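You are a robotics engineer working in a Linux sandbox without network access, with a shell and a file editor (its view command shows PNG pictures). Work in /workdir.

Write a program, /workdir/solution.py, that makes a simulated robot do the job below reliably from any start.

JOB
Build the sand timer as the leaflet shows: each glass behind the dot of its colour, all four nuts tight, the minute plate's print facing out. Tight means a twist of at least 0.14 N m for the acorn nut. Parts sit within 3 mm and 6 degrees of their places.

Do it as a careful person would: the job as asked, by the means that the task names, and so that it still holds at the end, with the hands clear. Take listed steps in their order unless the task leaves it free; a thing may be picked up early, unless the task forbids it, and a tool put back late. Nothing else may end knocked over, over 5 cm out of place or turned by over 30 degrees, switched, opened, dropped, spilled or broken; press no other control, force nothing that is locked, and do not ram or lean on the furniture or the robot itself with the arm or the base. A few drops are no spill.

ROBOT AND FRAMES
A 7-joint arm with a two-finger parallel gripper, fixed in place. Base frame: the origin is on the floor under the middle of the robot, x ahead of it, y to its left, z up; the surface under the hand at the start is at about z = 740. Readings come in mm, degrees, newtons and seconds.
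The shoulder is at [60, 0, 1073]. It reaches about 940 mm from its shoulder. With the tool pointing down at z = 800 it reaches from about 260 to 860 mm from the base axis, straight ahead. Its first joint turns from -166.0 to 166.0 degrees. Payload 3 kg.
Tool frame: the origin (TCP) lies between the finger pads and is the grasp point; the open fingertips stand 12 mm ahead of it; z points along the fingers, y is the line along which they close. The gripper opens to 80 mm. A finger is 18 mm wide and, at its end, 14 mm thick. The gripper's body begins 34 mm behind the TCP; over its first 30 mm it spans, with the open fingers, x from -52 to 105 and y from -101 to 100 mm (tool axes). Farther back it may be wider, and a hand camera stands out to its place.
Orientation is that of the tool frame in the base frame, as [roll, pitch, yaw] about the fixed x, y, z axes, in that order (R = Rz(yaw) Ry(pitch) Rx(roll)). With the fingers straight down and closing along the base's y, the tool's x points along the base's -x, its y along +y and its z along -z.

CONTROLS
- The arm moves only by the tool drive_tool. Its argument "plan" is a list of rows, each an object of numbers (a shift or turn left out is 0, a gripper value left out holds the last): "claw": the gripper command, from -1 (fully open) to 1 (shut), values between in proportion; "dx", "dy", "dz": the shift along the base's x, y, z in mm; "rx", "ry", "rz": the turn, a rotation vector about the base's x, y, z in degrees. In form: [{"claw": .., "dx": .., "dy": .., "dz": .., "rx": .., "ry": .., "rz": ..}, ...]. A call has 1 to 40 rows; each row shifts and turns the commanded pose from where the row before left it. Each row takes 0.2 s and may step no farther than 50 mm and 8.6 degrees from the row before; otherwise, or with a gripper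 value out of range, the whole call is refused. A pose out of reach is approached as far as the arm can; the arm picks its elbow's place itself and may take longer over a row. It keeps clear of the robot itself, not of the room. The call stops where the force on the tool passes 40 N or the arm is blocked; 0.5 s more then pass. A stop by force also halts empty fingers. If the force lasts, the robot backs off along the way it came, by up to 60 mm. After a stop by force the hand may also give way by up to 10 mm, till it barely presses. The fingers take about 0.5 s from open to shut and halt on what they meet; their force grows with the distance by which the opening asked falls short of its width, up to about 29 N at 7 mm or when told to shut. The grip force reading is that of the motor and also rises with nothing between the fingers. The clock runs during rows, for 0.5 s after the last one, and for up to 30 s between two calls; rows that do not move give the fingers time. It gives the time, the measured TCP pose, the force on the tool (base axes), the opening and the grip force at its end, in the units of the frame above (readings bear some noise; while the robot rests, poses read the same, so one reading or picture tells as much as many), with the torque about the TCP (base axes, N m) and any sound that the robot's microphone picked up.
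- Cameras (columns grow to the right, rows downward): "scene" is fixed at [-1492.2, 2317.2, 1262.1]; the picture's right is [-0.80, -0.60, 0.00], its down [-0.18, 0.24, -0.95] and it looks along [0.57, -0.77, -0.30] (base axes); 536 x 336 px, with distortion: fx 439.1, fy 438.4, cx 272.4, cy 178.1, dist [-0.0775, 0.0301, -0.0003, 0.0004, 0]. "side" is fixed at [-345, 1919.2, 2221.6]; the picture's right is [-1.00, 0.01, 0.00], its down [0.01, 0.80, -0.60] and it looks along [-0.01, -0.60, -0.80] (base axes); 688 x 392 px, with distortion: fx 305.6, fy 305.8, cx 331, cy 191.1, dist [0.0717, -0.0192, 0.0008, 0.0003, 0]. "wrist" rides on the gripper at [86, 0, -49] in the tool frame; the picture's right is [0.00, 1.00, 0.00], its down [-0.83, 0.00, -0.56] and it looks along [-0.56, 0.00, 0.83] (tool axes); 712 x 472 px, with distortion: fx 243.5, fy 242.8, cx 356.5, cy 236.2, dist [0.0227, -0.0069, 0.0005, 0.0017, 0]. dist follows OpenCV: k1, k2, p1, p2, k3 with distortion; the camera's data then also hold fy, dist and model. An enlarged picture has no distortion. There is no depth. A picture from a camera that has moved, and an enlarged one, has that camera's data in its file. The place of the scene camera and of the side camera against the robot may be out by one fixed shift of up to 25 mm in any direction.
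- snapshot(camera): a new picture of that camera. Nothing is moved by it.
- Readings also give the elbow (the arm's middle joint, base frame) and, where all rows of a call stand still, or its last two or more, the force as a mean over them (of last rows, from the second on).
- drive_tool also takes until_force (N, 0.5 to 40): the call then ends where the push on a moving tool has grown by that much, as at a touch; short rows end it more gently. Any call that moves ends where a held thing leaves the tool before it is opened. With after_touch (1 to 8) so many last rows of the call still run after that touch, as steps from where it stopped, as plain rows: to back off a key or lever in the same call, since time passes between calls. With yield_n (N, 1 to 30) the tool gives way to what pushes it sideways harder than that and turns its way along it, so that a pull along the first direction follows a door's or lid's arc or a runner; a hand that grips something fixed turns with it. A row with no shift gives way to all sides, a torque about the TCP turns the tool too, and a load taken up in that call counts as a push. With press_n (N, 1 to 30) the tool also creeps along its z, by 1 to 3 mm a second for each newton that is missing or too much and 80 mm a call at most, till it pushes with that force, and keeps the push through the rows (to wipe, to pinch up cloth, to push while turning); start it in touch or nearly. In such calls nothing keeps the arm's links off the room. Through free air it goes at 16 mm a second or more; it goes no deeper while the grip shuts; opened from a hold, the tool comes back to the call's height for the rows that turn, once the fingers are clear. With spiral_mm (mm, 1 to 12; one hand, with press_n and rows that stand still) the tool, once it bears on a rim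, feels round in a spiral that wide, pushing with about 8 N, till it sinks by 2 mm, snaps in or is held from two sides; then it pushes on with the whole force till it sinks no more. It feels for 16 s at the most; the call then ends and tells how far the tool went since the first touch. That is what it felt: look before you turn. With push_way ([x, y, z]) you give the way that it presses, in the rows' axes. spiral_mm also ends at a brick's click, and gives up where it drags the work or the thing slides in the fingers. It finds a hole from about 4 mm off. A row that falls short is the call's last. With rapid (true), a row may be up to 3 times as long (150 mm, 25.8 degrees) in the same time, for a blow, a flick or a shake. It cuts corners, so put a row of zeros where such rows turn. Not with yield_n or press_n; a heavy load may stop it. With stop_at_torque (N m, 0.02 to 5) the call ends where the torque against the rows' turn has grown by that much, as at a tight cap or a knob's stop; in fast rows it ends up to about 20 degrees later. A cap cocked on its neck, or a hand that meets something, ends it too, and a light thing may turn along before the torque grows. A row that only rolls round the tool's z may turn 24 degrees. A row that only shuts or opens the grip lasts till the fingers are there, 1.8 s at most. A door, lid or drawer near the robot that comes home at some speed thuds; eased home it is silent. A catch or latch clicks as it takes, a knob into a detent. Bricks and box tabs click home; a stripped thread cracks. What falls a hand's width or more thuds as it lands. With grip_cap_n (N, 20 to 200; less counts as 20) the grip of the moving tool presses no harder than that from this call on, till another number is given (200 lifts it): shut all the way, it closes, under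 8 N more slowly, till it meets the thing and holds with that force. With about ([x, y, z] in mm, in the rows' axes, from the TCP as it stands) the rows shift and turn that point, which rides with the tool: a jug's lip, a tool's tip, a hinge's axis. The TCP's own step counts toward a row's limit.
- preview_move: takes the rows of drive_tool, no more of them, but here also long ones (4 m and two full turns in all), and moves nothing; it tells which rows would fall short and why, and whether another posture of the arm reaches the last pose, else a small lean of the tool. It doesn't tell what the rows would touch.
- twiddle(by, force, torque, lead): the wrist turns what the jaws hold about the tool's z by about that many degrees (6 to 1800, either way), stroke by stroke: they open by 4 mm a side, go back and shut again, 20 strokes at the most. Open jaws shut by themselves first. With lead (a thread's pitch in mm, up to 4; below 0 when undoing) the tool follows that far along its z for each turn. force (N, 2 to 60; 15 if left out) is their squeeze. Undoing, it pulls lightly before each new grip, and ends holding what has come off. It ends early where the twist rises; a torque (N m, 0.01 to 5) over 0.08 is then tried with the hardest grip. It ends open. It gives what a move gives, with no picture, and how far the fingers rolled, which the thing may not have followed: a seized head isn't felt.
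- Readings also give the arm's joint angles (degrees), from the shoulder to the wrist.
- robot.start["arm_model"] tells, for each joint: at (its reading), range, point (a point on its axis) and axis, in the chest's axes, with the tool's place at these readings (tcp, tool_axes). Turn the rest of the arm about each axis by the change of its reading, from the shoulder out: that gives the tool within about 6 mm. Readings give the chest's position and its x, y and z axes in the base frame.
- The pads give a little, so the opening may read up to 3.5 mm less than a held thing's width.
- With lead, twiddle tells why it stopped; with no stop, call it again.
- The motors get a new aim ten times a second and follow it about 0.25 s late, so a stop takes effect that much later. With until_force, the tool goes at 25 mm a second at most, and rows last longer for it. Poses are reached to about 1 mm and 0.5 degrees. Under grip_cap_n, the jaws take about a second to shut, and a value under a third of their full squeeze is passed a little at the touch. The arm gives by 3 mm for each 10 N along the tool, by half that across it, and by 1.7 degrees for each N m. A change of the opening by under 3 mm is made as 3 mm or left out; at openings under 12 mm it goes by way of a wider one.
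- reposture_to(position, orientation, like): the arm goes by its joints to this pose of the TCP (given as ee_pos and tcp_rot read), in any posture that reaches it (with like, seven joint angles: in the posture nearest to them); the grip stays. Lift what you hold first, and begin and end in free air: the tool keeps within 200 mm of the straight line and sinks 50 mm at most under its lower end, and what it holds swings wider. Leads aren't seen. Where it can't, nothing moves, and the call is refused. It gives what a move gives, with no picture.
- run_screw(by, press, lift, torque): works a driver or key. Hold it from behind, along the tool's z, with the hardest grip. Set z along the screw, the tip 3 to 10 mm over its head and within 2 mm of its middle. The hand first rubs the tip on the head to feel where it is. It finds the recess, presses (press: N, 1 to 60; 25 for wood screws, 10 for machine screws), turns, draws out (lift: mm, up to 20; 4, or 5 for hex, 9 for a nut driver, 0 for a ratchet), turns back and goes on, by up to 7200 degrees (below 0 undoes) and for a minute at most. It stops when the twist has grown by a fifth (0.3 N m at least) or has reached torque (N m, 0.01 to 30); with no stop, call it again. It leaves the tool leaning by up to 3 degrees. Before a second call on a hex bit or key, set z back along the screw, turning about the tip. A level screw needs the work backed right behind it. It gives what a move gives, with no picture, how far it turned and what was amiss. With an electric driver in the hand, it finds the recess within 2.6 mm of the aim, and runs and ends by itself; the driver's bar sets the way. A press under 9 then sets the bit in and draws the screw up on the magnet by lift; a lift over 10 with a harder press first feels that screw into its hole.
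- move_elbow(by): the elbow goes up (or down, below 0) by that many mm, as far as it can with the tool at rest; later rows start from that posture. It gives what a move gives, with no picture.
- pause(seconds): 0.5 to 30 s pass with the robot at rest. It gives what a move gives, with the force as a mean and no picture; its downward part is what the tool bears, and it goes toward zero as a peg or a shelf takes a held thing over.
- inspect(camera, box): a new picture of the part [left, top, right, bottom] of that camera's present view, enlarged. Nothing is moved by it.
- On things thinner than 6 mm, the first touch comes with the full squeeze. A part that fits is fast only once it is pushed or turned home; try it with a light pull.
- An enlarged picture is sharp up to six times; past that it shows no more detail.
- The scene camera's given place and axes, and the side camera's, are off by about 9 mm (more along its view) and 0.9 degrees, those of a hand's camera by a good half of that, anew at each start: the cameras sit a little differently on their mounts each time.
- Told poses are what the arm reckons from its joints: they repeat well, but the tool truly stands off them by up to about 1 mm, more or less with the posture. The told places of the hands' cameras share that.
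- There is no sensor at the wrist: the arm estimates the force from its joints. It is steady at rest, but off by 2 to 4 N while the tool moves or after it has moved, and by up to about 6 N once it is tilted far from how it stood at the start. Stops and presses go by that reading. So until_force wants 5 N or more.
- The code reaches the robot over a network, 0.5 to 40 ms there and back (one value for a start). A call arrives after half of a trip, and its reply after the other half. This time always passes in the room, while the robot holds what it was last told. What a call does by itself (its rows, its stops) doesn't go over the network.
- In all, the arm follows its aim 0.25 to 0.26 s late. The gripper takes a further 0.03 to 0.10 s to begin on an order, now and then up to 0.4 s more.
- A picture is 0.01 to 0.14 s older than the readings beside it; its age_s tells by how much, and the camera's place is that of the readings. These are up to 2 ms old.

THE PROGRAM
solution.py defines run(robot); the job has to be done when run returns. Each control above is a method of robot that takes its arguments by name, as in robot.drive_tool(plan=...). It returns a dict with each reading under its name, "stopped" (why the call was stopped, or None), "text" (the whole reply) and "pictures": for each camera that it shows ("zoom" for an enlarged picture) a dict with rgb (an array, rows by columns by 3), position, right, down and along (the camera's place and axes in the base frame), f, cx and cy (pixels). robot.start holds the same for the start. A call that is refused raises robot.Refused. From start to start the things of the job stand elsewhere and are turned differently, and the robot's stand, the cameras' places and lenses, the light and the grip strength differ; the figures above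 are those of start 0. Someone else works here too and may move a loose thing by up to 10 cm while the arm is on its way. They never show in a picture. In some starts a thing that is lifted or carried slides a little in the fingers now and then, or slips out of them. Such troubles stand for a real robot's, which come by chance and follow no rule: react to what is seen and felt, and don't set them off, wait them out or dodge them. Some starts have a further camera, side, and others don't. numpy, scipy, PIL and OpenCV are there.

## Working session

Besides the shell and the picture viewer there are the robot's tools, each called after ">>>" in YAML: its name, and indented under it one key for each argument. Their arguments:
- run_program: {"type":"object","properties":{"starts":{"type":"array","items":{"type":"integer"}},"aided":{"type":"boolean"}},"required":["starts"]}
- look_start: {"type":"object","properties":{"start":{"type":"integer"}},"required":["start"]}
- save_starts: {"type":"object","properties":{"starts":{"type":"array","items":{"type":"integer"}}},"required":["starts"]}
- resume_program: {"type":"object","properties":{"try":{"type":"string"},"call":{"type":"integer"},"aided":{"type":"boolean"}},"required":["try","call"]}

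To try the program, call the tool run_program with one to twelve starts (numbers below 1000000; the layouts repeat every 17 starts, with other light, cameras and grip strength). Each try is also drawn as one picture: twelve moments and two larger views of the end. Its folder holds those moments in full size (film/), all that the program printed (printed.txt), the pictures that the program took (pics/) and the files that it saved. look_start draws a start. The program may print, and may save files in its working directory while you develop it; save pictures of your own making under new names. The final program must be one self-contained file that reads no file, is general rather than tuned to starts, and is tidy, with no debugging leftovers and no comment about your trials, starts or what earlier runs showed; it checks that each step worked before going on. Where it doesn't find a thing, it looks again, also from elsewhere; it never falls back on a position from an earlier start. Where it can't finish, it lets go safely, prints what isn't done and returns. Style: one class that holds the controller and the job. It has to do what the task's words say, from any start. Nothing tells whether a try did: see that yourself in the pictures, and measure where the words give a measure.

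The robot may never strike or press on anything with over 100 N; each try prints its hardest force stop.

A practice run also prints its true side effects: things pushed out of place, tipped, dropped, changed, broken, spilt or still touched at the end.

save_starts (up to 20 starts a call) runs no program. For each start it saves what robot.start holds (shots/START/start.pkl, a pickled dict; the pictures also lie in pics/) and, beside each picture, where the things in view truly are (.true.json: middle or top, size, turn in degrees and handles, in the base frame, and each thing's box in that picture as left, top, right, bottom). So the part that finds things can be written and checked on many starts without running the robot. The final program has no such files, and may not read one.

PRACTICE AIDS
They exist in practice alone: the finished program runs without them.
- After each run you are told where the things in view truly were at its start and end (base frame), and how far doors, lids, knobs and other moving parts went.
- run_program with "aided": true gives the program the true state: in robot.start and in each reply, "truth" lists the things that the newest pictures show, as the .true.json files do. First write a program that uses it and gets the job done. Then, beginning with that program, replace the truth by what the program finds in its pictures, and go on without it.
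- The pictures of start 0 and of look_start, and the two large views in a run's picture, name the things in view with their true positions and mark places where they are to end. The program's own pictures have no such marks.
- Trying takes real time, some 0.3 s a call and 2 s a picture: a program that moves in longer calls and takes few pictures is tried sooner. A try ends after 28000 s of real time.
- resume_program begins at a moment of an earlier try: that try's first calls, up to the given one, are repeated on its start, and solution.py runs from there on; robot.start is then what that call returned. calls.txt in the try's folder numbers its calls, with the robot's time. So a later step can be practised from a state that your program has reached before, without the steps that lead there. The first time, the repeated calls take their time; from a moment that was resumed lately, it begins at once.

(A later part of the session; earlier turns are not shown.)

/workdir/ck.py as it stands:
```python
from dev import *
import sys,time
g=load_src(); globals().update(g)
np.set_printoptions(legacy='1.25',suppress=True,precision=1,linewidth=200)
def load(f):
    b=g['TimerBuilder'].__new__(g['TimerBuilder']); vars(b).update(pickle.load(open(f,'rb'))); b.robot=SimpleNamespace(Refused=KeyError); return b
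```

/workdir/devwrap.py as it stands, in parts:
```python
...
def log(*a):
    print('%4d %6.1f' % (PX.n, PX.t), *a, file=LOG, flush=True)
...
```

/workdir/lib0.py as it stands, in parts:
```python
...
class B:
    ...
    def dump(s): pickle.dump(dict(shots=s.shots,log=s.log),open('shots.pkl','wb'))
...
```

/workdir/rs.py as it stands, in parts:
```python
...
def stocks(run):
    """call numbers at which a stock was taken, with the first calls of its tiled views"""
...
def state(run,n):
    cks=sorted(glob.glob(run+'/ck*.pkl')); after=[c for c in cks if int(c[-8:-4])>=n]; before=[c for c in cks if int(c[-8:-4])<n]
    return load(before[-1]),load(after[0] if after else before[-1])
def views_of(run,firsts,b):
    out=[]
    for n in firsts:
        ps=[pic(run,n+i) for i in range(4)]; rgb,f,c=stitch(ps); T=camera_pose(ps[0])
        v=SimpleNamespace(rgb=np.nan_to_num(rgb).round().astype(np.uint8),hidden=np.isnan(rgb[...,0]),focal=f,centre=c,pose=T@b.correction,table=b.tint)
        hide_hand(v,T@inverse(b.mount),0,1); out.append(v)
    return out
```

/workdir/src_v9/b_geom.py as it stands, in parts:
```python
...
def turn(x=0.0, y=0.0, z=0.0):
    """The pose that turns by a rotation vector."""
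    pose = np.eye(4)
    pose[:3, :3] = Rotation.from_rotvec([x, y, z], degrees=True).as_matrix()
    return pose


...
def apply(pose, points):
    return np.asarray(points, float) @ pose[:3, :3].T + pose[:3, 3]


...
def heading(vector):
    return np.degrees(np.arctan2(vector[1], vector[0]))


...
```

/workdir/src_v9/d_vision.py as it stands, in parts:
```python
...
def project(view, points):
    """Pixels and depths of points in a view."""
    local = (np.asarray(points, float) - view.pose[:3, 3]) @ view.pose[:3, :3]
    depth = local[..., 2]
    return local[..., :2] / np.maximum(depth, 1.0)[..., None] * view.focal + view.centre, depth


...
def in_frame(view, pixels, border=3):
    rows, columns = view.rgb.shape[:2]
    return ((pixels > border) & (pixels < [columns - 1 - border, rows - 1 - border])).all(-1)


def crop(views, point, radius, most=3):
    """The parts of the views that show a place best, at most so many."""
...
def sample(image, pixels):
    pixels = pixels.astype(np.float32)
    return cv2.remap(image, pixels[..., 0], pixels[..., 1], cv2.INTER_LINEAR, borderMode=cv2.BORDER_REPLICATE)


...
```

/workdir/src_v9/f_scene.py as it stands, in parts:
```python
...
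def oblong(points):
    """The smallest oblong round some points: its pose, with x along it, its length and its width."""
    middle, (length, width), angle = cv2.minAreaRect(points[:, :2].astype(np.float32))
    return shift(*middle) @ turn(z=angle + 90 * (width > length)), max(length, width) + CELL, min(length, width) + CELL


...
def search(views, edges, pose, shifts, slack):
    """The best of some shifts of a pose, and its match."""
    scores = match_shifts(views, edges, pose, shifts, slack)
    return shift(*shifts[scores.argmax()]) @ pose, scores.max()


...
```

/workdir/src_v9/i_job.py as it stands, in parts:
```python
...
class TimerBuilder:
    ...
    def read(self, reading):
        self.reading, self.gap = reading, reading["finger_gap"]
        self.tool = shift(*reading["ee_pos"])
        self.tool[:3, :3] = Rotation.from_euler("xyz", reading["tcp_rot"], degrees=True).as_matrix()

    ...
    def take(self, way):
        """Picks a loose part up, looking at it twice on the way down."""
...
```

>>> run_program:
  starts: [216,217,218,219,220,221,223,224,226,227,228,232]

```text
start 216: the program ran to its end; ended at 1453 s after 639 calls; force stops 0; side effects: none; picture: runs/039_start216/film.png
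truly, at the start (base frame, mm): timer base middle [610.0, -90.0, 808.0], turned -88.0 degrees; cork seat middle [672.0, 270.0, 750.0], turned -139.0 degrees; blue sand glass middle [592.0, 187.0, 793.0], turned 88.0 degrees; steel cap middle [435.0, 264.0, 753.0], turned -17.0 degrees; cork seat middle [500.0, 428.0, 750.0], turned 173.0 degrees; yellow sand glass middle [589.0, 117.0, 793.0], turned 88.0 degrees; steel cap middle [712.0, 24.0, 753.0], turned 92.0 degrees; cork seat middle [727.0, 164.0, 750.0], turned 140.0 degrees; red sand glass middle [778.0, 395.0, 787.0], turned 78.0 degrees; steel cap middle [497.0, -152.0, 753.0], turned 58.0 degrees; spindle middle [765.0, -300.0, 796.0], turned 84.0 degrees; spindle middle [759.0, -360.0, 796.0], turned 84.0 degrees; spindle middle [752.0, -419.0, 796.0], turned 84.0 degrees; spindle middle [746.0, -479.0, 796.0], turned 84.0 degrees; timer top middle [678.0, -381.0, 764.0], turned -96.0 degrees; minute plate middle [746.0, -86.0, 761.0], turned -83.0 degrees
truly, at the end (base frame, mm): timer base middle [581.0, -88.0, 808.0], turned -89.0 degrees; cork seat middle [592.0, -42.0, 764.0], turned 112.0 degrees; blue sand glass middle [592.0, -42.0, 807.0], turned 109.0 degrees; steel cap middle [593.0, -88.0, 856.0], turned -46.0 degrees; cork seat middle [593.0, -88.0, 764.0], turned 174.0 degrees; yellow sand glass middle [593.0, -88.0, 807.0], turned 79.0 degrees; steel cap middle [594.0, -134.0, 856.0], turned 84.0 degrees; cork seat middle [594.0, -134.0, 764.0], turned 171.0 degrees; red sand glass middle [594.0, -134.0, 807.0], turned -41.0 degrees; steel cap middle [592.0, -42.0, 856.0], turned 89.0 degrees; spindle middle [619.0, -8.0, 810.0], turned 106.0 degrees; spindle middle [566.0, -168.0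, 810.0], turned 95.0 degrees; spindle middle [622.0, -167.0, 810.0], turned 55.0 degrees; spindle middle [562.0, -9.0, 810.0], turned 75.0 degrees; timer top middle [593.0, -88.0, 864.0], turned -89.0 degrees; minute plate middle [536.0, -90.0, 770.0], turned -89.0 degrees
The sand timer is built.
done 19/19 sim 1453 real 2773 cpu 123

start 217: the program ran to its end; ended at 1634 s after 701 calls; force stops 0; side effects: none; picture: runs/039_start217/film.png
truly, at the start (base frame, mm): timer base middle [644.0, -8.0, 808.0], turned 57.0 degrees; cork seat middle [418.0, 291.0, 750.0], turned 34.0 degrees; blue sand glass middle [737.0, 319.0, 793.0], turned 91.0 degrees; steel cap middle [597.0, 218.0, 753.0], turned 164.0 degrees; cork seat middle [867.0, 354.0, 750.0], turned 8.0 degrees; yellow sand glass middle [738.0, 249.0, 793.0], turned 91.0 degrees; steel cap middle [667.0, 376.0, 753.0], turned 104.0 degrees; cork seat middle [531.0, 156.0, 750.0], turned 90.0 degrees; red sand glass middle [736.0, 389.0, 793.0], turned 91.0 degrees; steel cap middle [777.0, 155.0, 753.0], turned 18.0 degrees; spindle middle [825.0, -223.0, 796.0], turned 78.0 degrees; spindle middle [812.0, -282.0, 796.0], turned 78.0 degrees; spindle middle [799.0, -340.0, 796.0], turned 78.0 degrees; spindle middle [786.0, -399.0, 796.0], turned 78.0 degrees; timer top middle [730.0, -294.0, 764.0], turned -102.0 degrees; minute plate middle [839.0, 59.0, 761.0], turned -88.0 degrees
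truly, at the end (base frame, mm): timer base middle [643.0, -6.0, 808.0], turned 56.0 degrees; cork seat middle [608.0, -37.0, 764.0], turned -9.0 degrees; blue sand glass middle [608.0, -37.0, 807.0], turned 67.0 degrees; steel cap middle [633.0, 0.0, 856.0], turned 140.0 degrees; cork seat middle [659.0, 39.0, 764.0], turned 104.0 degrees; yellow sand glass middle [633.0, 0.0, 807.0], turned 66.0 degrees; steel cap middle [609.0, -37.0, 856.0], turned 120.0 degrees; cork seat middle [633.0, 0.0, 764.0], turned 89.0 degrees; red sand glass middle [659.0, 39.0, 807.0], turned 67.0 degrees; steel cap middle [659.0, 39.0, 856.0], turned 55.0 degrees; spindle middle [566.0, -51.0, 810.0], turned 84.0 degrees; spindle middle [654.0, 82.0, 810.0], turned 114.0 degrees; spindle middle [701.0, 52.0, 810.0], turned 126.0 degrees; spindle middle [612.0, -81.0, 810.0], turned -87.0 degrees; timer top middle [634.0, 1.0, 864.0], turned -124.0 degrees; minute plate middle [681.0, -31.0, 770.0], turned 56.0 degrees
Trouble: there is no way to fit a plate
The sand timer is built.
done 19/19 sim 1634 real 3004 cpu 175

start 218: the program ran to its end; ended at 1622 s after 856 calls; force stops 0; side effects: none; picture: runs/039_start218/film.png
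truly, at the start (base frame, mm): timer base middle [627.0, 82.0, 808.0], turned 75.0 degrees; cork seat middle [582.0, 319.0, 750.0], turned 136.0 degrees; blue sand glass middle [695.0, 380.0, 793.0], turned 114.0 degrees; steel cap middle [463.0, 521.0, 753.0], turned -59.0 degrees; cork seat middle [492.0, 377.0, 750.0], turned 174.0 degrees; yellow sand glass middle [724.0, 316.0, 793.0], turned 114.0 degrees; steel cap middle [819.0, 364.0, 753.0], turned -135.0 degrees; cork seat middle [759.0, 162.0, 750.0], turned 49.0 degrees; red sand glass middle [667.0, 444.0, 793.0], turned 114.0 degrees; steel cap middle [432.0, 123.0, 753.0], turned 142.0 degrees; spindle middle [732.0, -189.0, 796.0], turned 92.0 degrees; spindle middle [734.0, -249.0, 796.0], turned 92.0 degrees; spindle middle [736.0, -309.0, 796.0], turned 92.0 degrees; spindle middle [737.0, -369.0, 796.0], turned 92.0 degrees; timer top middle [483.0, -228.0, 746.0], turned 89.0 degrees; minute plate middle [766.0, 60.0, 761.0], turned -73.0 degrees
truly, at the end (base frame, mm): timer base middle [623.0, 81.0, 808.0], turned 73.0 degrees; cork seat middle [599.0, 41.0, 764.0], turned 117.0 degrees; blue sand glass middle [599.0, 41.0, 807.0], turned 97.0 degrees; steel cap middle [612.0, 85.0, 856.0], turned -106.0 degrees; cork seat middle [612.0, 85.0, 764.0], turned 156.0 degrees; yellow sand glass middle [612.0, 85.0, 807.0], turned 97.0 degrees; steel cap middle [599.0, 40.0, 856.0], turned 108.0 degrees; cork seat middle [625.0, 128.0, 764.0], turned -89.0 degrees; red sand glass middle [624.0, 129.0, 807.0], turned 97.0 degrees; steel cap middle [625.0, 129.0, 856.0], turned 136.0 degrees; spindle middle [661.0, 154.0, 810.0], turned 134.0 degrees; spindle middle [607.0, 169.0, 810.0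], turned 145.0 degrees; spindle middle [562.0, 16.0, 810.0], turned 115.0 degrees; spindle middle [615.0, 0.0, 810.0], turned 145.0 degrees; timer top middle [612.0, 85.0, 864.0], turned 73.0 degrees; minute plate middle [667.0, 69.0, 770.0], turned 73.0 degrees
Trouble: the spindle has slipped out of the fingers
Trouble: the spindle has slipped out of the fingers
Trouble: the nut has slipped out of the fingers
Trouble: the nut has slipped out of the fingers
The sand timer is built.
done 19/19 sim 1622 real 2938 cpu 157

start 219: the program ran to its end; ended at 1605 s after 688 calls; force stops 0; side effects: none; picture: runs/039_start219/film.png
truly, at the start (base frame, mm): timer base middle [458.0, 531.0, 808.0], turned -50.0 degrees; cork seat middle [30.0, 669.0, 750.0], turned -116.0 degrees; blue sand glass middle [257.0, 758.0, 793.0], turned 149.0 degrees; steel cap middle [346.0, 461.0, 753.0], turned 104.0 degrees; cork seat middle [469.0, 678.0, 750.0], turned -133.0 degrees; yellow sand glass middle [317.0, 722.0, 793.0], turned 149.0 degrees; steel cap middle [103.0, 692.0, 753.0], turned -130.0 degrees; cork seat middle [394.0, 423.0, 750.0], turned 4.0 degrees; red sand glass middle [198.0, 795.0, 793.0], turned 149.0 degrees; steel cap middle [338.0, 627.0, 753.0], turned 28.0 degrees; spindle middle [668.0, 491.0, 796.0], turned 139.0 degrees; spindle middle [714.0, 452.0, 796.0], turned 139.0 degrees; spindle middle [759.0, 413.0, 796.0], turned 139.0 degrees; spindle middle [805.0, 374.0, 796.0], turned 139.0 degrees; timer top middle [699.0, 308.0, 763.0], turned -41.0 degrees; minute plate middle [540.0, 614.0, 761.0], turned -63.0 degrees
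truly, at the end (base frame, mm): timer base middle [393.0, 495.0, 808.0], turned -52.0 degrees; cork seat middle [403.0, 503.0, 764.0], turned -127.0 degrees; blue sand glass middle [374.0, 538.0, 807.0], turned 167.0 degrees; steel cap middle [374.0, 539.0, 856.0], turned 104.0 degrees; cork seat middle [374.0, 539.0, 764.0], turned -77.0 degrees; yellow sand glass middle [403.0, 503.0, 807.0], turned 128.0 degrees; steel cap middle [402.0, 503.0, 856.0], turned -171.0 degrees; cork seat middle [431.0, 466.0, 764.0], turned -9.0 degrees; red sand glass middle [431.0, 466.0, 807.0], turned -23.0 degrees; steel cap middle [431.0, 467.0, 856.0], turned 18.0 degrees; spindle middle [331.0, 548.0, 810.0], turned -147.0 degrees; spindle middle [431.0, 422.0, 810.0], turned 149.0 degrees; spindle middle [375.0, 583.0, 810.0], turned 156.0 degrees; spindle middle [475.0, 457.0, 810.0], turned -13.0 degrees; timer top middle [403.0, 502.0, 864.0], turned 128.0 degrees; minute plate middle [358.0, 467.0, 770.0], turned -52.0 degrees
The sand timer is built.
done 19/19 sim 1605 real 3001 cpu 159

start 220: the program ran to its end; ended at 930 s after 789 calls; force stops 0; side effects: none; picture: runs/039_start220/film.png
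truly, at the start (base frame, mm): timer base middle [448.0, 133.0, 808.0], turned -57.0 degrees; cork seat middle [656.0, 41.0, 750.0], turned -90.0 degrees; blue sand glass middle [696.0, 292.0, 793.0], turned 86.0 degrees; steel cap middle [551.0, 364.0, 753.0], turned -142.0 degrees; cork seat middle [855.0, 368.0, 750.0], turned 84.0 degrees; yellow sand glass middle [692.0, 222.0, 793.0], turned 86.0 degrees; steel cap middle [599.0, 45.0, 753.0], turned 110.0 degrees; cork seat middle [682.0, 479.0, 750.0], turned -125.0 degrees; red sand glass middle [701.0, 362.0, 793.0], turned 86.0 degrees; steel cap middle [528.0, 448.0, 753.0], turned -6.0 degrees; spindle middle [759.0, -201.0, 796.0], turned 97.0 degrees; spindle middle [767.0, -260.0, 796.0], turned 97.0 degrees; spindle middle [781.0, -379.0, 796.0], turned 97.0 degrees; timer top middle [649.0, -51.0, 746.0], turned 176.0 degrees; minute plate middle [787.0, 7.0, 761.0], turned -86.0 degrees; acorn nut middle [507.0, -17.0, 750.0], turned 93.0 degrees
truly, at the end (base frame, mm): timer base middle [448.0, 133.0, 808.0], turned -57.0 degrees; blue sand glass middle [432.0, 178.0, 807.0], turned 130.0 degrees; yellow sand glass middle [457.0, 141.0, 807.0], turned 110.0 degrees; cork seat middle [483.0, 101.0, 764.0], turned -141.0 degrees; red sand glass middle [483.0, 101.0, 807.0], turned 130.0 degrees; spindle middle [478.0, 58.0, 810.0], turned 123.0 degrees; spindle middle [437.0, 223.0, 810.0], turned 149.0 degrees; spindle middle [526.0, 89.0, 810.0], turned 98.0 degrees; spindle middle [606.0, -213.0, 753.0], turned 127.0 degrees; timer top middle [649.0, -51.0, 746.0], turned 176.0 degrees; minute plate middle [787.0, 7.0, 761.0], turned -86.0 degrees; acorn nut middle [507.0, -17.0, 750.0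], turned 93.0 degrees; acorn nut middle [488.0, -80.0, 750.0], turned 12.0 degrees; acorn nut middle [591.0, -272.0, 754.0], turned 59.0 degrees; acorn nut middle [536.0, -348.0, 750.0], turned 46.0 degrees; peg board middle [719.0, -296.0, 760.0], turned -83.0 degrees
Trouble: the spindle has slipped out of the fingers
Trouble: no spindle was found
Trouble: no spindle was found
Trouble: no spindle was found
Trouble: no spindle was found
Trouble: no spindle was found
Trouble: no spindle was found
Not done: spindle, top, nut, nut, nut, nut, plate.
done 12/19 sim 930 real 1677 cpu 257

start 221: the program ran to its end; ended at 1694 s after 812 calls; force stops 0; side effects: none; picture: runs/039_start221/film.png
truly, at the start (base frame, mm): timer base middle [591.0, -55.0, 808.0], turned 169.0 degrees; cork seat middle [575.0, 134.0, 750.0], turned 59.0 degrees; blue sand glass middle [705.0, 300.0, 793.0], turned 90.0 degrees; steel cap middle [424.0, 133.0, 753.0], turned -48.0 degrees; cork seat middle [870.0, 317.0, 750.0], turned 102.0 degrees; yellow sand glass middle [660.0, 74.0, 787.0], turned 147.0 degrees; steel cap middle [518.0, 261.0, 753.0], turned -25.0 degrees; cork seat middle [791.0, 323.0, 750.0], turned 147.0 degrees; red sand glass middle [705.0, 370.0, 793.0], turned 90.0 degrees; steel cap middle [498.0, 351.0, 753.0], turned -31.0 degrees; spindle middle [752.0, -257.0, 796.0], turned 86.0 degrees; spindle middle [748.0, -317.0, 796.0], turned 86.0 degrees; spindle middle [744.0, -376.0, 796.0], turned 86.0 degrees; spindle middle [740.0, -436.0, 796.0], turned 86.0 degrees; timer top middle [470.0, -298.0, 746.0], turned 94.0 degrees; minute plate middle [750.0, 11.0, 761.0], turned -104.0 degrees
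truly, at the end (base frame, mm): timer base middle [574.0, -82.0, 808.0], turned 168.0 degrees; cork seat middle [527.0, -84.0, 764.0], turned -43.0 degrees; blue sand glass middle [617.0, -104.0, 807.0], turned 9.0 degrees; steel cap middle [527.0, -85.0, 856.0], turned -109.0 degrees; cork seat middle [572.0, -94.0, 764.0], turned -18.0 degrees; yellow sand glass middle [572.0, -94.0, 807.0], turned 126.0 degrees; steel cap middle [617.0, -103.0, 856.0], turned -97.0 degrees; cork seat middle [617.0, -103.0, 764.0], turned 155.0 degrees; red sand glass middle [526.0, -85.0, 807.0], turned 17.0 degrees; steel cap middle [572.0, -94.0, 856.0], turned -72.0 degrees; spindle middle [488.0, -105.0, 810.0], turned 109.0 degrees; spindle middle [656.0, -82.0, 810.0], turned 109.0 degrees; spindle middle [644.0, -137.0, 810.0], turned 61.0 degrees; spindle middle [499.0, -50.0, 810.0], turned 53.0 degrees; timer top middle [572.0, -93.0, 864.0], turned -12.0 degrees; minute plate middle [582.0, -38.0, 770.0], turned 168.0 degrees
Trouble: the seat is not where it was
Trouble: the spindle is not where it was
Trouble: there is no way to fit a nut
The sand timer is built.
done 19/19 sim 1694 real 3157 cpu 218

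start 223: the program ran to its end; ended at 1544 s after 703 calls; force stops 0; side effects: none; picture: runs/039_start223/film.png
truly, at the start (base frame, mm): timer base middle [656.0, 33.0, 808.0], turned 73.0 degrees; cork seat middle [516.0, 79.0, 750.0], turned 98.0 degrees; blue sand glass middle [687.0, 297.0, 793.0], turned 86.0 degrees; steel cap middle [821.0, 290.0, 753.0], turned 11.0 degrees; cork seat middle [537.0, 353.0, 750.0], turned -41.0 degrees; yellow sand glass middle [681.0, 227.0, 793.0], turned 86.0 degrees; steel cap middle [439.0, 318.0, 753.0], turned -148.0 degrees; cork seat middle [417.0, 94.0, 750.0], turned 4.0 degrees; red sand glass middle [775.0, 475.0, 787.0], turned 25.0 degrees; steel cap middle [818.0, 406.0, 753.0], turned -161.0 degrees; spindle middle [781.0, -175.0, 796.0], turned 79.0 degrees; spindle middle [770.0, -234.0, 796.0], turned 79.0 degrees; spindle middle [758.0, -293.0, 796.0], turned 79.0 degrees; spindle middle [746.0, -352.0, 796.0], turned 79.0 degrees; timer top middle [473.0, -163.0, 746.0], turned 79.0 degrees; minute plate middle [780.0, 50.0, 761.0], turned -90.0 degrees
truly, at the end (base frame, mm): timer base middle [628.0, 18.0, 808.0], turned 72.0 degrees; cork seat middle [630.0, 65.0, 764.0], turned -80.0 degrees; blue sand glass middle [602.0, -21.0, 807.0], turned 78.0 degrees; steel cap middle [617.0, 22.0, 856.0], turned 43.0 degrees; cork seat middle [602.0, -22.0, 764.0], turned -61.0 degrees; yellow sand glass middle [617.0, 22.0, 807.0], turned 88.0 degrees; steel cap middle [631.0, 66.0, 856.0], turned 175.0 degrees; cork seat middle [617.0, 22.0, 764.0], turned 16.0 degrees; red sand glass middle [630.0, 65.0, 807.0], turned 93.0 degrees; steel cap middle [603.0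, -21.0, 856.0], turned 76.0 degrees; spindle middle [565.0, -46.0, 810.0], turned 90.0 degrees; spindle middle [619.0, -63.0, 810.0], turned 121.0 degrees; spindle middle [667.0, 89.0, 810.0], turned 125.0 degrees; spindle middle [614.0, 107.0, 810.0], turned 132.0 degrees; timer top middle [616.0, 22.0, 864.0], turned 72.0 degrees; minute plate middle [671.0, 5.0, 770.0], turned 72.0 degrees
Trouble: the nut is not where it was
The sand timer is built.
done 19/19 sim 1544 real 2851 cpu 137

start 224: the program ran to its end; ended at 1470 s after 649 calls; force stops 1, the hardest at 40 N; side effects: none; picture: runs/039_start224/film.png
truly, at the start (base frame, mm): timer base middle [519.0, 35.0, 808.0], turned -15.0 degrees; cork seat middle [634.0, 387.0, 750.0], turned 111.0 degrees; blue sand glass middle [752.0, 327.0, 793.0], turned 88.0 degrees; steel cap middle [567.0, 282.0, 753.0], turned 61.0 degrees; cork seat middle [442.0, 184.0, 750.0], turned 61.0 degrees; yellow sand glass middle [750.0, 257.0, 793.0], turned 88.0 degrees; steel cap middle [507.0, 404.0, 753.0], turned 117.0 degrees; cork seat middle [512.0, 263.0, 750.0], turned 122.0 degrees; red sand glass middle [754.0, 397.0, 793.0], turned 88.0 degrees; steel cap middle [628.0, 194.0, 753.0], turned -142.0 degrees; spindle middle [791.0, -101.0, 796.0], turned 90.0 degrees; spindle middle [791.0, -161.0, 796.0], turned 90.0 degrees; spindle middle [790.0, -221.0, 796.0], turned 90.0 degrees; spindle middle [790.0, -281.0, 796.0], turned 90.0 degrees; timer top middle [713.0, -191.0, 764.0], turned -90.0 degrees; minute plate middle [759.0, 82.0, 761.0], turned -103.0 degrees
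truly, at the end (base frame, mm): timer base middle [517.0, 34.0, 808.0], turned -16.0 degrees; cork seat middle [565.0, 33.0, 764.0], turned 155.0 degrees; blue sand glass middle [477.0, 58.0, 807.0], turned 12.0 degrees; steel cap middle [476.0, 58.0, 856.0], turned -10.0 degrees; cork seat middle [476.0, 58.0, 764.0], turned 7.0 degrees; yellow sand glass middle [521.0, 46.0, 807.0], turned 42.0 degrees; steel cap middle [521.0, 47.0, 856.0], turned 44.0 degrees; cork seat middle [521.0, 46.0, 764.0], turned 36.0 degrees; red sand glass middle [565.0, 33.0, 807.0], turned 12.0 degrees; steel cap middle [565.0, 33.0, 856.0], turned 160.0 degrees; spindle middle [451.0, 95.0, 810.0], turned 133.0 degrees; spindle middle [605.0, 51.0, 810.0], turned 114.0 degrees; spindle middle [436.0, 41.0, 810.0], turned 114.0 degrees; spindle middle [589.0, -3.0, 810.0], turned 164.0 degrees; timer top middle [521.0, 46.0, 864.0], turned 164.0 degrees; minute plate middle [504.0, -9.0, 770.0], turned -16.0 degrees
The sand timer is built.
done 19/19 sim 1470 real 2717 cpu 109

start 226: the program ran to its end; ended at 1589 s after 729 calls; force stops 0; side effects: none; picture: runs/039_start226/film.png
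truly, at the start (base frame, mm): timer base middle [587.0, 99.0, 808.0], turned 159.0 degrees; cork seat middle [728.0, 553.0, 750.0], turned 177.0 degrees; blue sand glass middle [634.0, 455.0, 793.0], turned 80.0 degrees; steel cap middle [526.0, 394.0, 753.0], turned -176.0 degrees; cork seat middle [751.0, 294.0, 750.0], turned -4.0 degrees; yellow sand glass middle [673.0, 234.0, 787.0], turned 53.0 degrees; steel cap middle [581.0, 278.0, 753.0], turned 100.0 degrees; cork seat middle [775.0, 468.0, 750.0], turned -93.0 degrees; red sand glass middle [646.0, 524.0, 793.0], turned 80.0 degrees; steel cap middle [477.0, 333.0, 753.0], turned 60.0 degrees; spindle middle [804.0, -136.0, 796.0], turned 94.0 degrees; spindle middle [809.0, -196.0, 796.0], turned 94.0 degrees; spindle middle [813.0, -256.0, 796.0], turned 94.0 degrees; spindle middle [818.0, -316.0, 796.0], turned 94.0 degrees; timer top middle [467.0, -255.0, 746.0], turned -76.0 degrees; minute plate middle [760.0, 120.0, 761.0], turned -85.0 degrees
truly, at the end (base frame, mm): timer base middle [586.0, 100.0, 808.0], turned 159.0 degrees; cork seat middle [624.0, 72.0, 764.0], turned 155.0 degrees; blue sand glass middle [624.0, 73.0, 807.0], turned -18.0 degrees; steel cap middle [539.0, 105.0, 856.0], turned 93.0 degrees; cork seat middle [582.0, 89.0, 764.0], turned -26.0 degrees; yellow sand glass middle [582.0, 89.0, 807.0], turned 5.0 degrees; steel cap middle [582.0, 89.0, 856.0], turned 49.0 degrees; cork seat middle [539.0, 106.0, 764.0], turned 47.0 degrees; red sand glass middle [539.0, 106.0, 807.0], turned -22.0 degrees; steel cap middle [625.0, 72.0, 856.0], turned -20.0 degrees; spindle middle [497.0, 92.0, 810.0], turned 123.0 degrees; spindle middle [517.0, 144.0, 810.0],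 turned 144.0 degrees; spindle middle [666.0, 86.0, 810.0], turned 113.0 degrees; spindle middle [646.0, 34.0, 810.0], turned -47.0 degrees; timer top middle [582.0, 89.0, 864.0], turned -21.0 degrees; minute plate middle [602.0, 142.0, 770.0], turned 159.0 degrees
Trouble: the nut has slipped out of the fingers
The sand timer is built.
done 19/19 sim 1589 real 2878 cpu 162

start 227: the program ran to its end; ended at 1626 s after 758 calls; force stops 0; side effects: none; picture: runs/039_start227/film.png
truly, at the start (base frame, mm): timer base middle [656.0, 7.0, 808.0], turned 104.0 degrees; cork seat middle [758.0, 175.0, 750.0], turned 138.0 degrees; blue sand glass middle [654.0, 347.0, 793.0], turned 94.0 degrees; steel cap middle [659.0, 195.0, 753.0], turned 18.0 degrees; cork seat middle [522.0, 324.0, 750.0], turned 24.0 degrees; yellow sand glass middle [659.0, 277.0, 793.0], turned 94.0 degrees; cork seat middle [536.0, 176.0, 750.0], turned 161.0 degrees; red sand glass middle [746.0, 412.0, 787.0], turned -155.0 degrees; steel cap middle [495.0, 101.0, 753.0], turned 103.0 degrees; spindle middle [754.0, -180.0, 796.0], turned 97.0 degrees; spindle middle [761.0, -240.0, 796.0], turned 97.0 degrees; spindle middle [768.0, -299.0, 796.0], turned 97.0 degrees; spindle middle [775.0, -359.0, 796.0], turned 97.0 degrees; timer top middle [687.0, -279.0, 764.0], turned -83.0 degrees; minute plate middle [780.0, 50.0, 761.0], turned -90.0 degrees; acorn nut middle [537.0, 18.0, 750.0], turned 118.0 degrees
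truly, at the end (base frame, mm): timer base middle [628.0, -9.0, 808.0], turned 104.0 degrees; cork seat middle [628.0, -56.0, 764.0], turned -138.0 degrees; blue sand glass middle [627.0, -56.0, 807.0], turned 108.0 degrees; steel cap middle [628.0, -56.0, 856.0], turned -27.0 degrees; cork seat middle [605.0, 33.0, 764.0], turned 97.0 degrees; yellow sand glass middle [616.0, -12.0, 807.0], turned 89.0 degrees; steel cap middle [617.0, -12.0, 856.0], turned -25.0 degrees; cork seat middle [616.0, -12.0, 764.0], turned -165.0 degrees; red sand glass middle [606.0, 33.0, 807.0], turned -132.0 degrees; steel cap middle [606.0, 32.0, 856.0], turned 148.0 degrees; spindle middle [623.0, 73.0, 810.0], turned 124.0 degrees; spindle middle [663.0, -82.0, 810.0], turned 64.0 degrees; spindle middle [608.0, -96.0, 810.0], turned 109.0 degrees; spindle middle [569.0, 59.0, 810.0], turned 81.0 degrees; timer top middle [616.0, -11.0, 864.0], turned -76.0 degrees; minute plate middle [671.0, 3.0, 770.0], turned 105.0 degrees
Trouble: the seat is not where it was
Trouble: there is no way to fit a nut
The sand timer is built.
done 19/19 sim 1626 real 3018 cpu 190

start 228: the program ran to its end; ended at 1535 s after 686 calls; force stops 0; side effects: none; picture: runs/039_start228/film.png
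truly, at the start (base frame, mm): timer base middle [620.0, 135.0, 808.0], turned 94.0 degrees; cork seat middle [546.0, 363.0, 750.0], turned -5.0 degrees; blue sand glass middle [838.0, 410.0, 793.0], turned 111.0 degrees; steel cap middle [671.0, 534.0, 753.0], turned 166.0 degrees; cork seat middle [491.0, 128.0, 750.0], turned 143.0 degrees; yellow sand glass middle [764.0, 262.0, 787.0], turned -94.0 degrees; steel cap middle [709.0, 438.0, 753.0], turned -161.0 degrees; cork seat middle [562.0, 437.0, 750.0], turned 103.0 degrees; red sand glass middle [813.0, 476.0, 793.0], turned 111.0 degrees; steel cap middle [621.0, 287.0, 753.0], turned -91.0 degrees; spindle middle [807.0, -106.0, 796.0], turned 89.0 degrees; spindle middle [806.0, -166.0, 796.0], turned 89.0 degrees; spindle middle [804.0, -226.0, 796.0], turned 89.0 degrees; spindle middle [803.0, -286.0, 796.0], turned 89.0 degrees; timer top middle [713.0, -189.0, 764.0], turned 84.0 degrees; minute plate middle [805.0, 148.0, 761.0], turned -91.0 degrees
truly, at the end (base frame, mm): timer base middle [617.0, 135.0, 808.0], turned 95.0 degrees; cork seat middle [605.0, 134.0, 764.0], turned 10.0 degrees; blue sand glass middle [609.0, 90.0, 807.0], turned 0.0 degrees; steel cap middle [602.0, 180.0, 856.0], turned -160.0 degrees; cork seat middle [601.0, 180.0, 764.0], turned -32.0 degrees; yellow sand glass middle [606.0, 134.0, 807.0], turned -110.0 degrees; steel cap middle [605.0, 134.0, 856.0], turned 173.0 degrees; cork seat middle [608.0, 89.0, 764.0], turned 106.0 degrees; red sand glass middle [602.0, 180.0, 807.0], turned 176.0 degrees; steel cap middle [609.0, 89.0, 856.0], turned -96.0 degrees; spindle middle [583.0, 52.0, 810.0], turned 102.0 degrees; spindle middle [626.0, 217.0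, 810.0], turned 125.0 degrees; spindle middle [639.0, 57.0, 810.0], turned 153.0 degrees; spindle middle [571.0, 212.0, 810.0], turned 165.0 degrees; timer top middle [605.0, 135.0, 864.0], turned 95.0 degrees; minute plate middle [661.0, 139.0, 770.0], turned 95.0 degrees
The sand timer is built.
done 19/19 sim 1535 real 2760 cpu 113

start 232: the program ran to its end; ended at 1558 s after 715 calls; force stops 1, the hardest at 40 N; side effects: none; picture: runs/039_start232/film.png
truly, at the start (base frame, mm): timer base middle [429.0, 37.0, 808.0], turned -11.0 degrees; cork seat middle [589.0, 368.0, 750.0], turned 78.0 degrees; blue sand glass middle [700.0, 301.0, 793.0], turned 86.0 degrees; steel cap middle [458.0, 146.0, 753.0], turned 5.0 degrees; cork seat middle [715.0, 74.0, 750.0], turned 75.0 degrees; yellow sand glass middle [694.0, 231.0, 793.0], turned 86.0 degrees; steel cap middle [396.0, 148.0, 753.0], turned 68.0 degrees; cork seat middle [595.0, 120.0, 750.0], turned 92.0 degrees; red sand glass middle [705.0, 371.0, 793.0], turned 86.0 degrees; steel cap middle [878.0, 344.0, 753.0], turned 23.0 degrees; spindle middle [780.0, -150.0, 796.0], turned 86.0 degrees; spindle middle [776.0, -210.0, 796.0], turned 86.0 degrees; spindle middle [772.0, -270.0, 796.0], turned 86.0 degrees; spindle middle [768.0, -330.0, 796.0], turned 86.0 degrees; timer top middle [697.0, -235.0, 764.0], turned -94.0 degrees; minute plate middle [785.0, 101.0, 761.0], turned -89.0 degrees
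truly, at the end (base frame, mm): timer base middle [481.0, 53.0, 808.0], turned -12.0 degrees; cork seat middle [529.0, 55.0, 764.0], turned 124.0 degrees; blue sand glass middle [439.0, 74.0, 807.0], turned 4.0 degrees; steel cap middle [484.0, 64.0, 856.0], turned 133.0 degrees; cork seat middle [484.0, 65.0, 764.0], turned 13.0 degrees; yellow sand glass middle [484.0, 65.0, 807.0], turned 44.0 degrees; steel cap middle [529.0, 55.0, 856.0], turned -165.0 degrees; cork seat middle [439.0, 74.0, 764.0], turned -10.0 degrees; red sand glass middle [529.0, 55.0, 807.0], turned 14.0 degrees; steel cap middle [439.0, 74.0, 856.0], turned -83.0 degrees; spindle middle [556.0, 20.0, 810.0], turned 154.0 degrees; spindle middle [568.0, 76.0, 810.0], turned 105.0 degrees; spindle middle [412.0, 108.0, 810.0], turned -169.0 degrees; spindle middle [400.0, 53.0, 810.0], turned 15.0 degrees; timer top middle [484.0, 65.0, 864.0], turned 168.0 degrees; minute plate middle [472.0, 9.0, 770.0], turned -12.0 degrees
The sand timer is built.
done 19/19 sim 1558 real 2961 cpu 125
```

```bash
cd /workdir; grep -n -B12 -A22 "slipped" runs/039_start220/log.txt | cut -c1-150 | head -70; cat > t53.py <<'E'
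from rs import *
run='runs/039_start220'
st=stocks(run); print(st[1:3])
n,firsts=st[2]; b0,b=state(run,n)
views=views_of(run,firsts,b)
P=np.array([606,-213,750.])
ims=[]
for v in crop(views,P,90,6):
    im=v.rgb[...,::-1].copy(); ims.append(cv2.resize(im,(480,int(480*im.shape[0]/im.shape[1]))))
h=max(i.shape[0] for i in ims); ims=[np.pad(i,((0,h-i.shape[0]),(0,0),(0,0))) for i in ims]
while len(ims)%3: ims.append(ims[0]*0)
cv2.imwrite('v/m.png',np.vstack([np.hstack(ims[i:i+3]) for i in range(0,len(ims),3)]))
pickle.dump((views,vars(b)),open('v/s220.pkl','wb'))
E
python t53.py
```

```text
284- 373  479.6   base score 0.98 d [ 0.3 -0.3  0.2 -0.1] 
285- 374  479.6   check 0.78 [ 1.2  0.2 -0.1]
286- 374  479.6 -- cpu 2.1
287- 375  481.7 TAKE spindle wood [ 780.6 -376.7  796. ] upright tilt [-10.   0.] merit -5
288- 378  485.9   sight spindle match 0.89 d [ 1.3 -0.5  0.   0.   0.   0. ] 
289- 380  487.7   sight spindle match 0.81 d [ 1.1 -0.6  0.   0.   0.   0. ] 
290- 382  490.6   feel False short by [ 0.  -0.5 -0.3] [ 0.  -0.1 -0.1] F [0.2, 0.3, -0.1]
291- 383  491.5   grip 0 -> 16.8 32.7
292- 384  493.0 -- cpu 0.9
293- 384  493.0 INSTALL spindle at [-80. -28.  22.] tilt [-9.9  0. ] merit -2
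294- 384  493.0   path [65, 65, 65, 65, 65, 65, 65, 65, 65, 65, 65, 65, 65, 65, 65, 65, 65, 65, 65, 140, 155, 155, 155, 155, 155, 155, 155, 155, 175, 
295- 386  496.7    drive_tool pos [658.7, -197.9, 900.8] F [0.5, 1.1, -0.9] gap 0.0 stopped in row 9: the held thing left the tool; the commanded pose
296: 386  496.7 TROUBLE the spindle has slipped out of the fingers
297- 386  496.7 -- cpu 0.3
298- 388  499.4   grip 0 -> 0.0 23.4
299- 424  520.5   base score 0.91 d [-0.4  0.5 -0.2 -0. ] 
300- 424  520.5 STOCK False base [456.4 141.  739.9] -56.4 corr [ -1.   -1.7 -11.2  -0.3  -0.   -0.5] leaflet True
301- 424  520.5       top walnut [647.3 -49.1 747.3] 0.97 
302- 424  520.5       nut yellow [ 590.  -269.8  754. ] 0.90 
303- 424  520.5       nut yellow [505.4 -15.9 751.1] 0.88 LYING
304- 424  520.5       nut yellow [ 535.8 -346.3  751.1] 0.87 LYING
305- 424  520.5       nut yellow [486.7 -79.9 751.1] 0.86 LYING
306- 424  520.5       plate ivory [785.1   7.6 761. ] 0.95 
307- 454  554.2 STOCK False base [456.4 141.  739.9] -56.4 corr [ -1.   -1.7 -11.2  -0.3  -0.   -0.5] leaflet True
308- 454  554.2       top walnut [647.4 -49.1 747.3] 0.96 
309- 454  554.2       nut yellow [ 590.1 -269.5  754. ] 0.91 
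310- 454  554.2       nut yellow [505.5 -16.5 751.1] 0.86 LYING
311- 454  554.2       nut yellow [486.7 -79.8 751.1] 0.85 LYING
312- 454  554.2       nut yellow [ 535.9 -346.2  751.1] 0.83 LYING
313- 454  554.2       plate ivory [785.6   8.5 761. ] 0.94 
314- 454  554.2 -- cpu 31.9
315- 454  554.2 TROUBLE no spindle was found
316- 454  554.2 -- cpu 0.0
317- 455  571.7   grip 0 -> 0.0 23.4
318- 491  595.4   base score 0.93 d [-0.  -0.5  0.5 -0. ] 
[(424, [391, 397, 403, 409, 415, 421]), (454, [391, 397, 403, 409, 415, 421, 427, 433, 439, 445, 451])]
```

View /workdir/v/m.png

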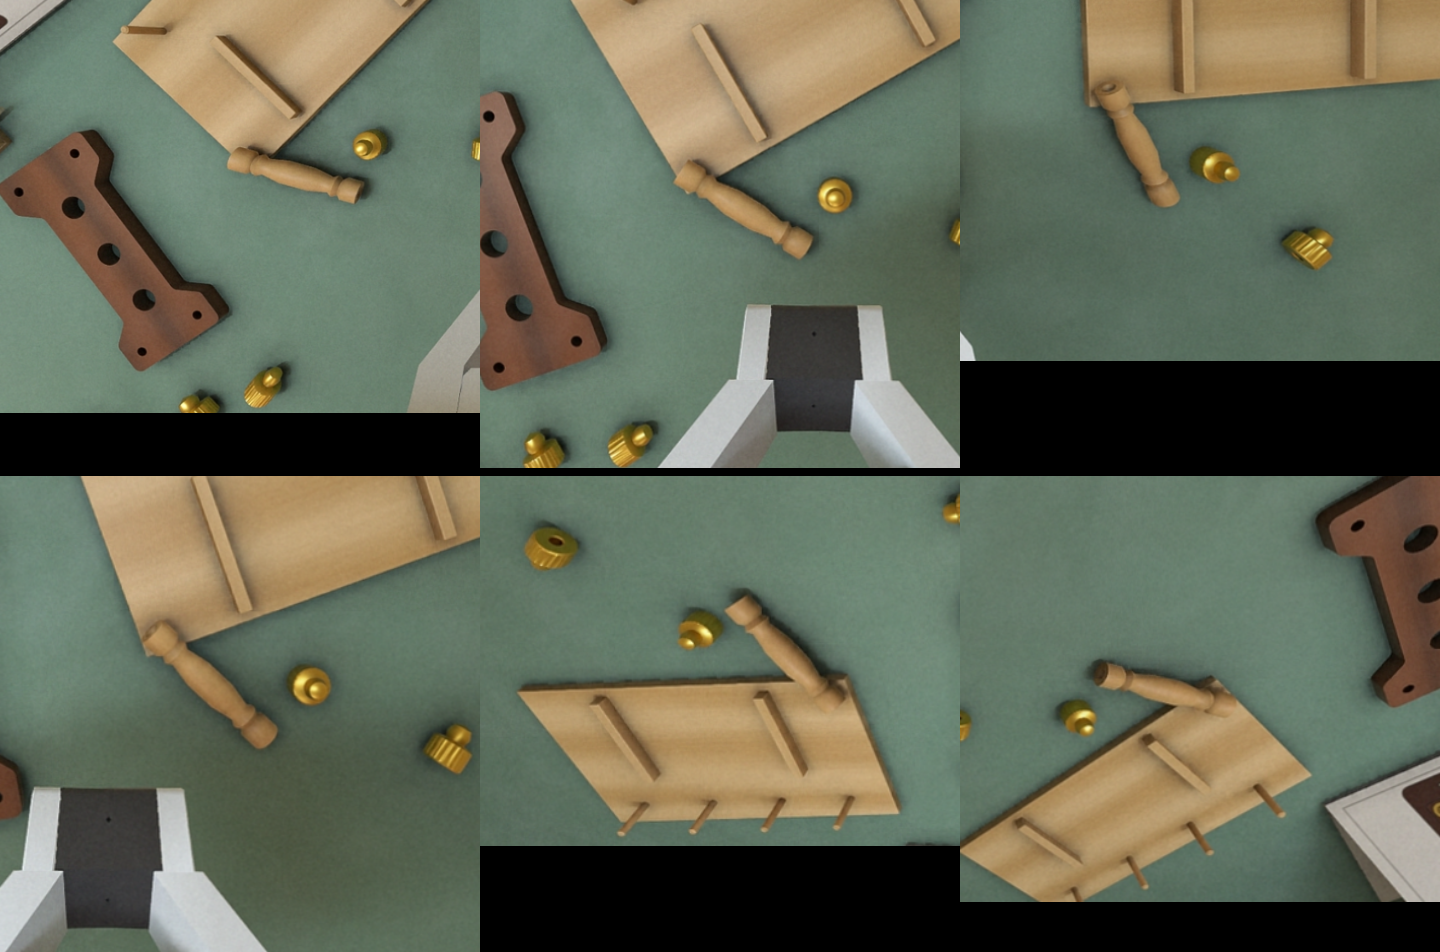

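```bash
cd /workdir; cat > t54.py <<'E'
import glob,re
for f in sorted(glob.glob('runs/0[23]*/log.txt')):
    if f.split('/')[1][:3] in('033','034','035','036','038','029','030','031'): continue
    L=open(f).read().split('\n'); take=None
    for i,l in enumerate(L):
        if ' TAKE ' in l: take=l; ti=i
        if 'TROUBLE' in l and 'slipped' in l and take:
            kind=take.split()[3]; p=re.search(r'\[(.*?)\]',take).group(1).split()
            m=re.search(r'pos \[(.*?)\]',L[i-1]); q=m.group(1).split(',') if m else None
            st=next((x for x in L[i:] if 'STOCK' in x),'')
            base=re.search(r'base \[(.*?)\]',st); b=base.group(1).split() if base else [0,0]
            d=lambda a,b:((float(a[0])-float(b[0]))**2+(float(a[1])-float(b[1]))**2)**.5
            print(f.split('/')[1],kind,'from pick %3.0f to base %3.0f z %s'%(d(p,q),d(q,b),q[2]) if q else L[i-1][:60], st.split()[3:4])
E
python t54.py; python - <<'E'
import json,glob
seen={}
for f in glob.glob('/workdir/shots/*/*.true.json')+glob.glob('/workdir/shots/*/pics/*.true.json'):
    d=json.load(open(f)); d=d if isinstance(d,list) else d.get('things',d)
    for t in d:
        seen.setdefault(t['name'],t)
for k,v in seen.items(): print(k,v.get('size'))
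E
```

```text
022_start153 cap from pick   1 to base 427 z  1040.5 ['True']
022_start153 nut from pick 184 to base 163 z  1045.5 ['True']
022_start157 seat from pick 281 to base 145 z  1041.1 ['True']
022_start157 nut from pick 117 to base 243 z  1041.8 ['True']
022_start157 nut from pick   4 to base 690 z  777.0 []
022_start158 spindle from pick 302 to base  82 z  1043.3 ['True']
022_start158 nut from pick   2 to base 259 z  1040.6 ['True']
023_start159 spindle from pick  83 to base 303 z  900.6 ['True']
023_start162 spindle from pick   1 to base 338 z  882.3 ['True']
023_start165 cap from pick 196 to base 205 z  822.4 ['True']
023_start165 spindle from pick  69 to base 187 z  899.5 ['True']
027_start171 nut from pick  65 to base 163 z  868.5 ['True']
027_start176 spindle from pick   0 to base 270 z  886.1 ['True']
027_start176 nut from pick   1 to base 108 z  808.8 ['False']
027_start176 nut from pick 166 to base 173 z  802.9 ['True']
027_start177 nut from pick 117 to base 406 z  808.0 ['True']
027_start177 nut from pick 524 to base 242 z  807.4 ['True']
027_start177 nut from pick  13 to base 343 z  804.8 ['True']
027_start181 glass from pick   1 to base 422 z  860.1 ['True']
027_start181 nut from pick  86 to base 285 z  808.0 ['True']
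032_start187 seat from pick 650 to base 174 z  845.1 ['True']
032_start187 spindle from pick   2 to base 346 z  886.0 ['True']
032_start187 nut from pick   1 to base 169 z  776.5 ['True']
032_start190 nut from pick  88 to base 357 z  814.5 ['True']
032_start192 spindle from pick   1 to base 470 z  884.8 ['True']
032_start192 spindle from pick  70 to base 401 z  901.3 ['True']
032_start192 nut from pick   1 to base 243 z  803.8 ['True']
032_start195 nut from pick 126 to base 254 z  804.9 ['False']
032_start196 nut from pick 662 to base 363 z  810.0 ['True']
039_start218 spindle from pick   2 to base 298 z  886.6 ['True']
039_start218 spindle from pick 132 to base 224 z  899.4 ['True']
039_start218 nut from pick 152 to base 344 z  811.7 ['True']
039_start218 nut from pick 660 to base 402 z  806.5 ['True']
039_start220 spindle from pick 216 to base 395 z  900.8 ['False']
039_start226 nut from pick   2 to base 425 z  804.8 ['True']
timer base [210.0, 116.0, 137.0]
cork seat [30.0, 30.0, 20.0]
blue sand glass [34.0, 34.0, 95.0]
steel cap [27.0, 27.0, 27.0]
yellow sand glass [34.0, 34.0, 95.0]
red sand glass [34.0, 34.0, 95.0]
spindle [18.0, 17.0, 96.0]
timer top [188.0, 84.0, 12.0]
minute plate [130.0, 3.0, 32.0]
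acorn nut [22.0, 21.0, 28.0]
```

```bash
cd /workdir; cat > t55.py <<'E'
from ck import *
views,st=pickle.load(open('v/s220.pkl','rb'))
pegs=np.unique(np.array([p.mean(0)[:2] for p in st['pegs']]).round(1),axis=0); print(pegs)
mid=np.array([770.,-290.]); 
pose,l,w=oblong(pegs); print(pose[:2,3],heading(pose[:3,0]),l,w)
if pose[:2,1]@pose[:2,3]>0: pose=pose@turn(z=180)
out=[]
for h in (8,18):
    xs,ys=np.meshgrid(np.arange(-150,150,.5),np.arange(-40,190,.5)); P=apply(pose,np.stack([xs,ys,0*xs+st['table']+h],-1))
    acc=0;n=0
    for v in crop(views,apply(pose,[0,60,750]),160,5):
        px=project(v,P)[0]; ok=in_frame(v,px)&(sample(v.hidden.astype(np.float32),px)<.1); acc=acc+sample(v.rgb,px)*ok[...,None].astype(float); n=n+ok
    im=(acc/np.maximum(n,1)[...,None]).astype(np.uint8)[...,::-1].copy()
    for x in range(-140,150,20): cv2.line(im,((x+150)*2,0),((x+150)*2,8),(0,0,255)); cv2.putText(im,str(x),((x+150)*2-10,20),0,.3,(0,0,255))
    for y in range(-20,190,20): cv2.line(im,(0,(y+40)*2),(8,(y+40)*2),(0,0,255)); cv2.putText(im,str(y),(10,(y+40)*2+3),0,.3,(0,0,255))
    out.append(im)
cv2.imwrite('v/m.png',np.hstack(out))
E
python t55.py
```

```text
[[ 758.5 -198.7]
 [ 765.8 -258.1]
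 [ 773.2 -317.4]
 [ 780.6 -376.7]]
[ 769.5 -287.7] 97.07746267318726 182.36669921875 3.074377067387104
```

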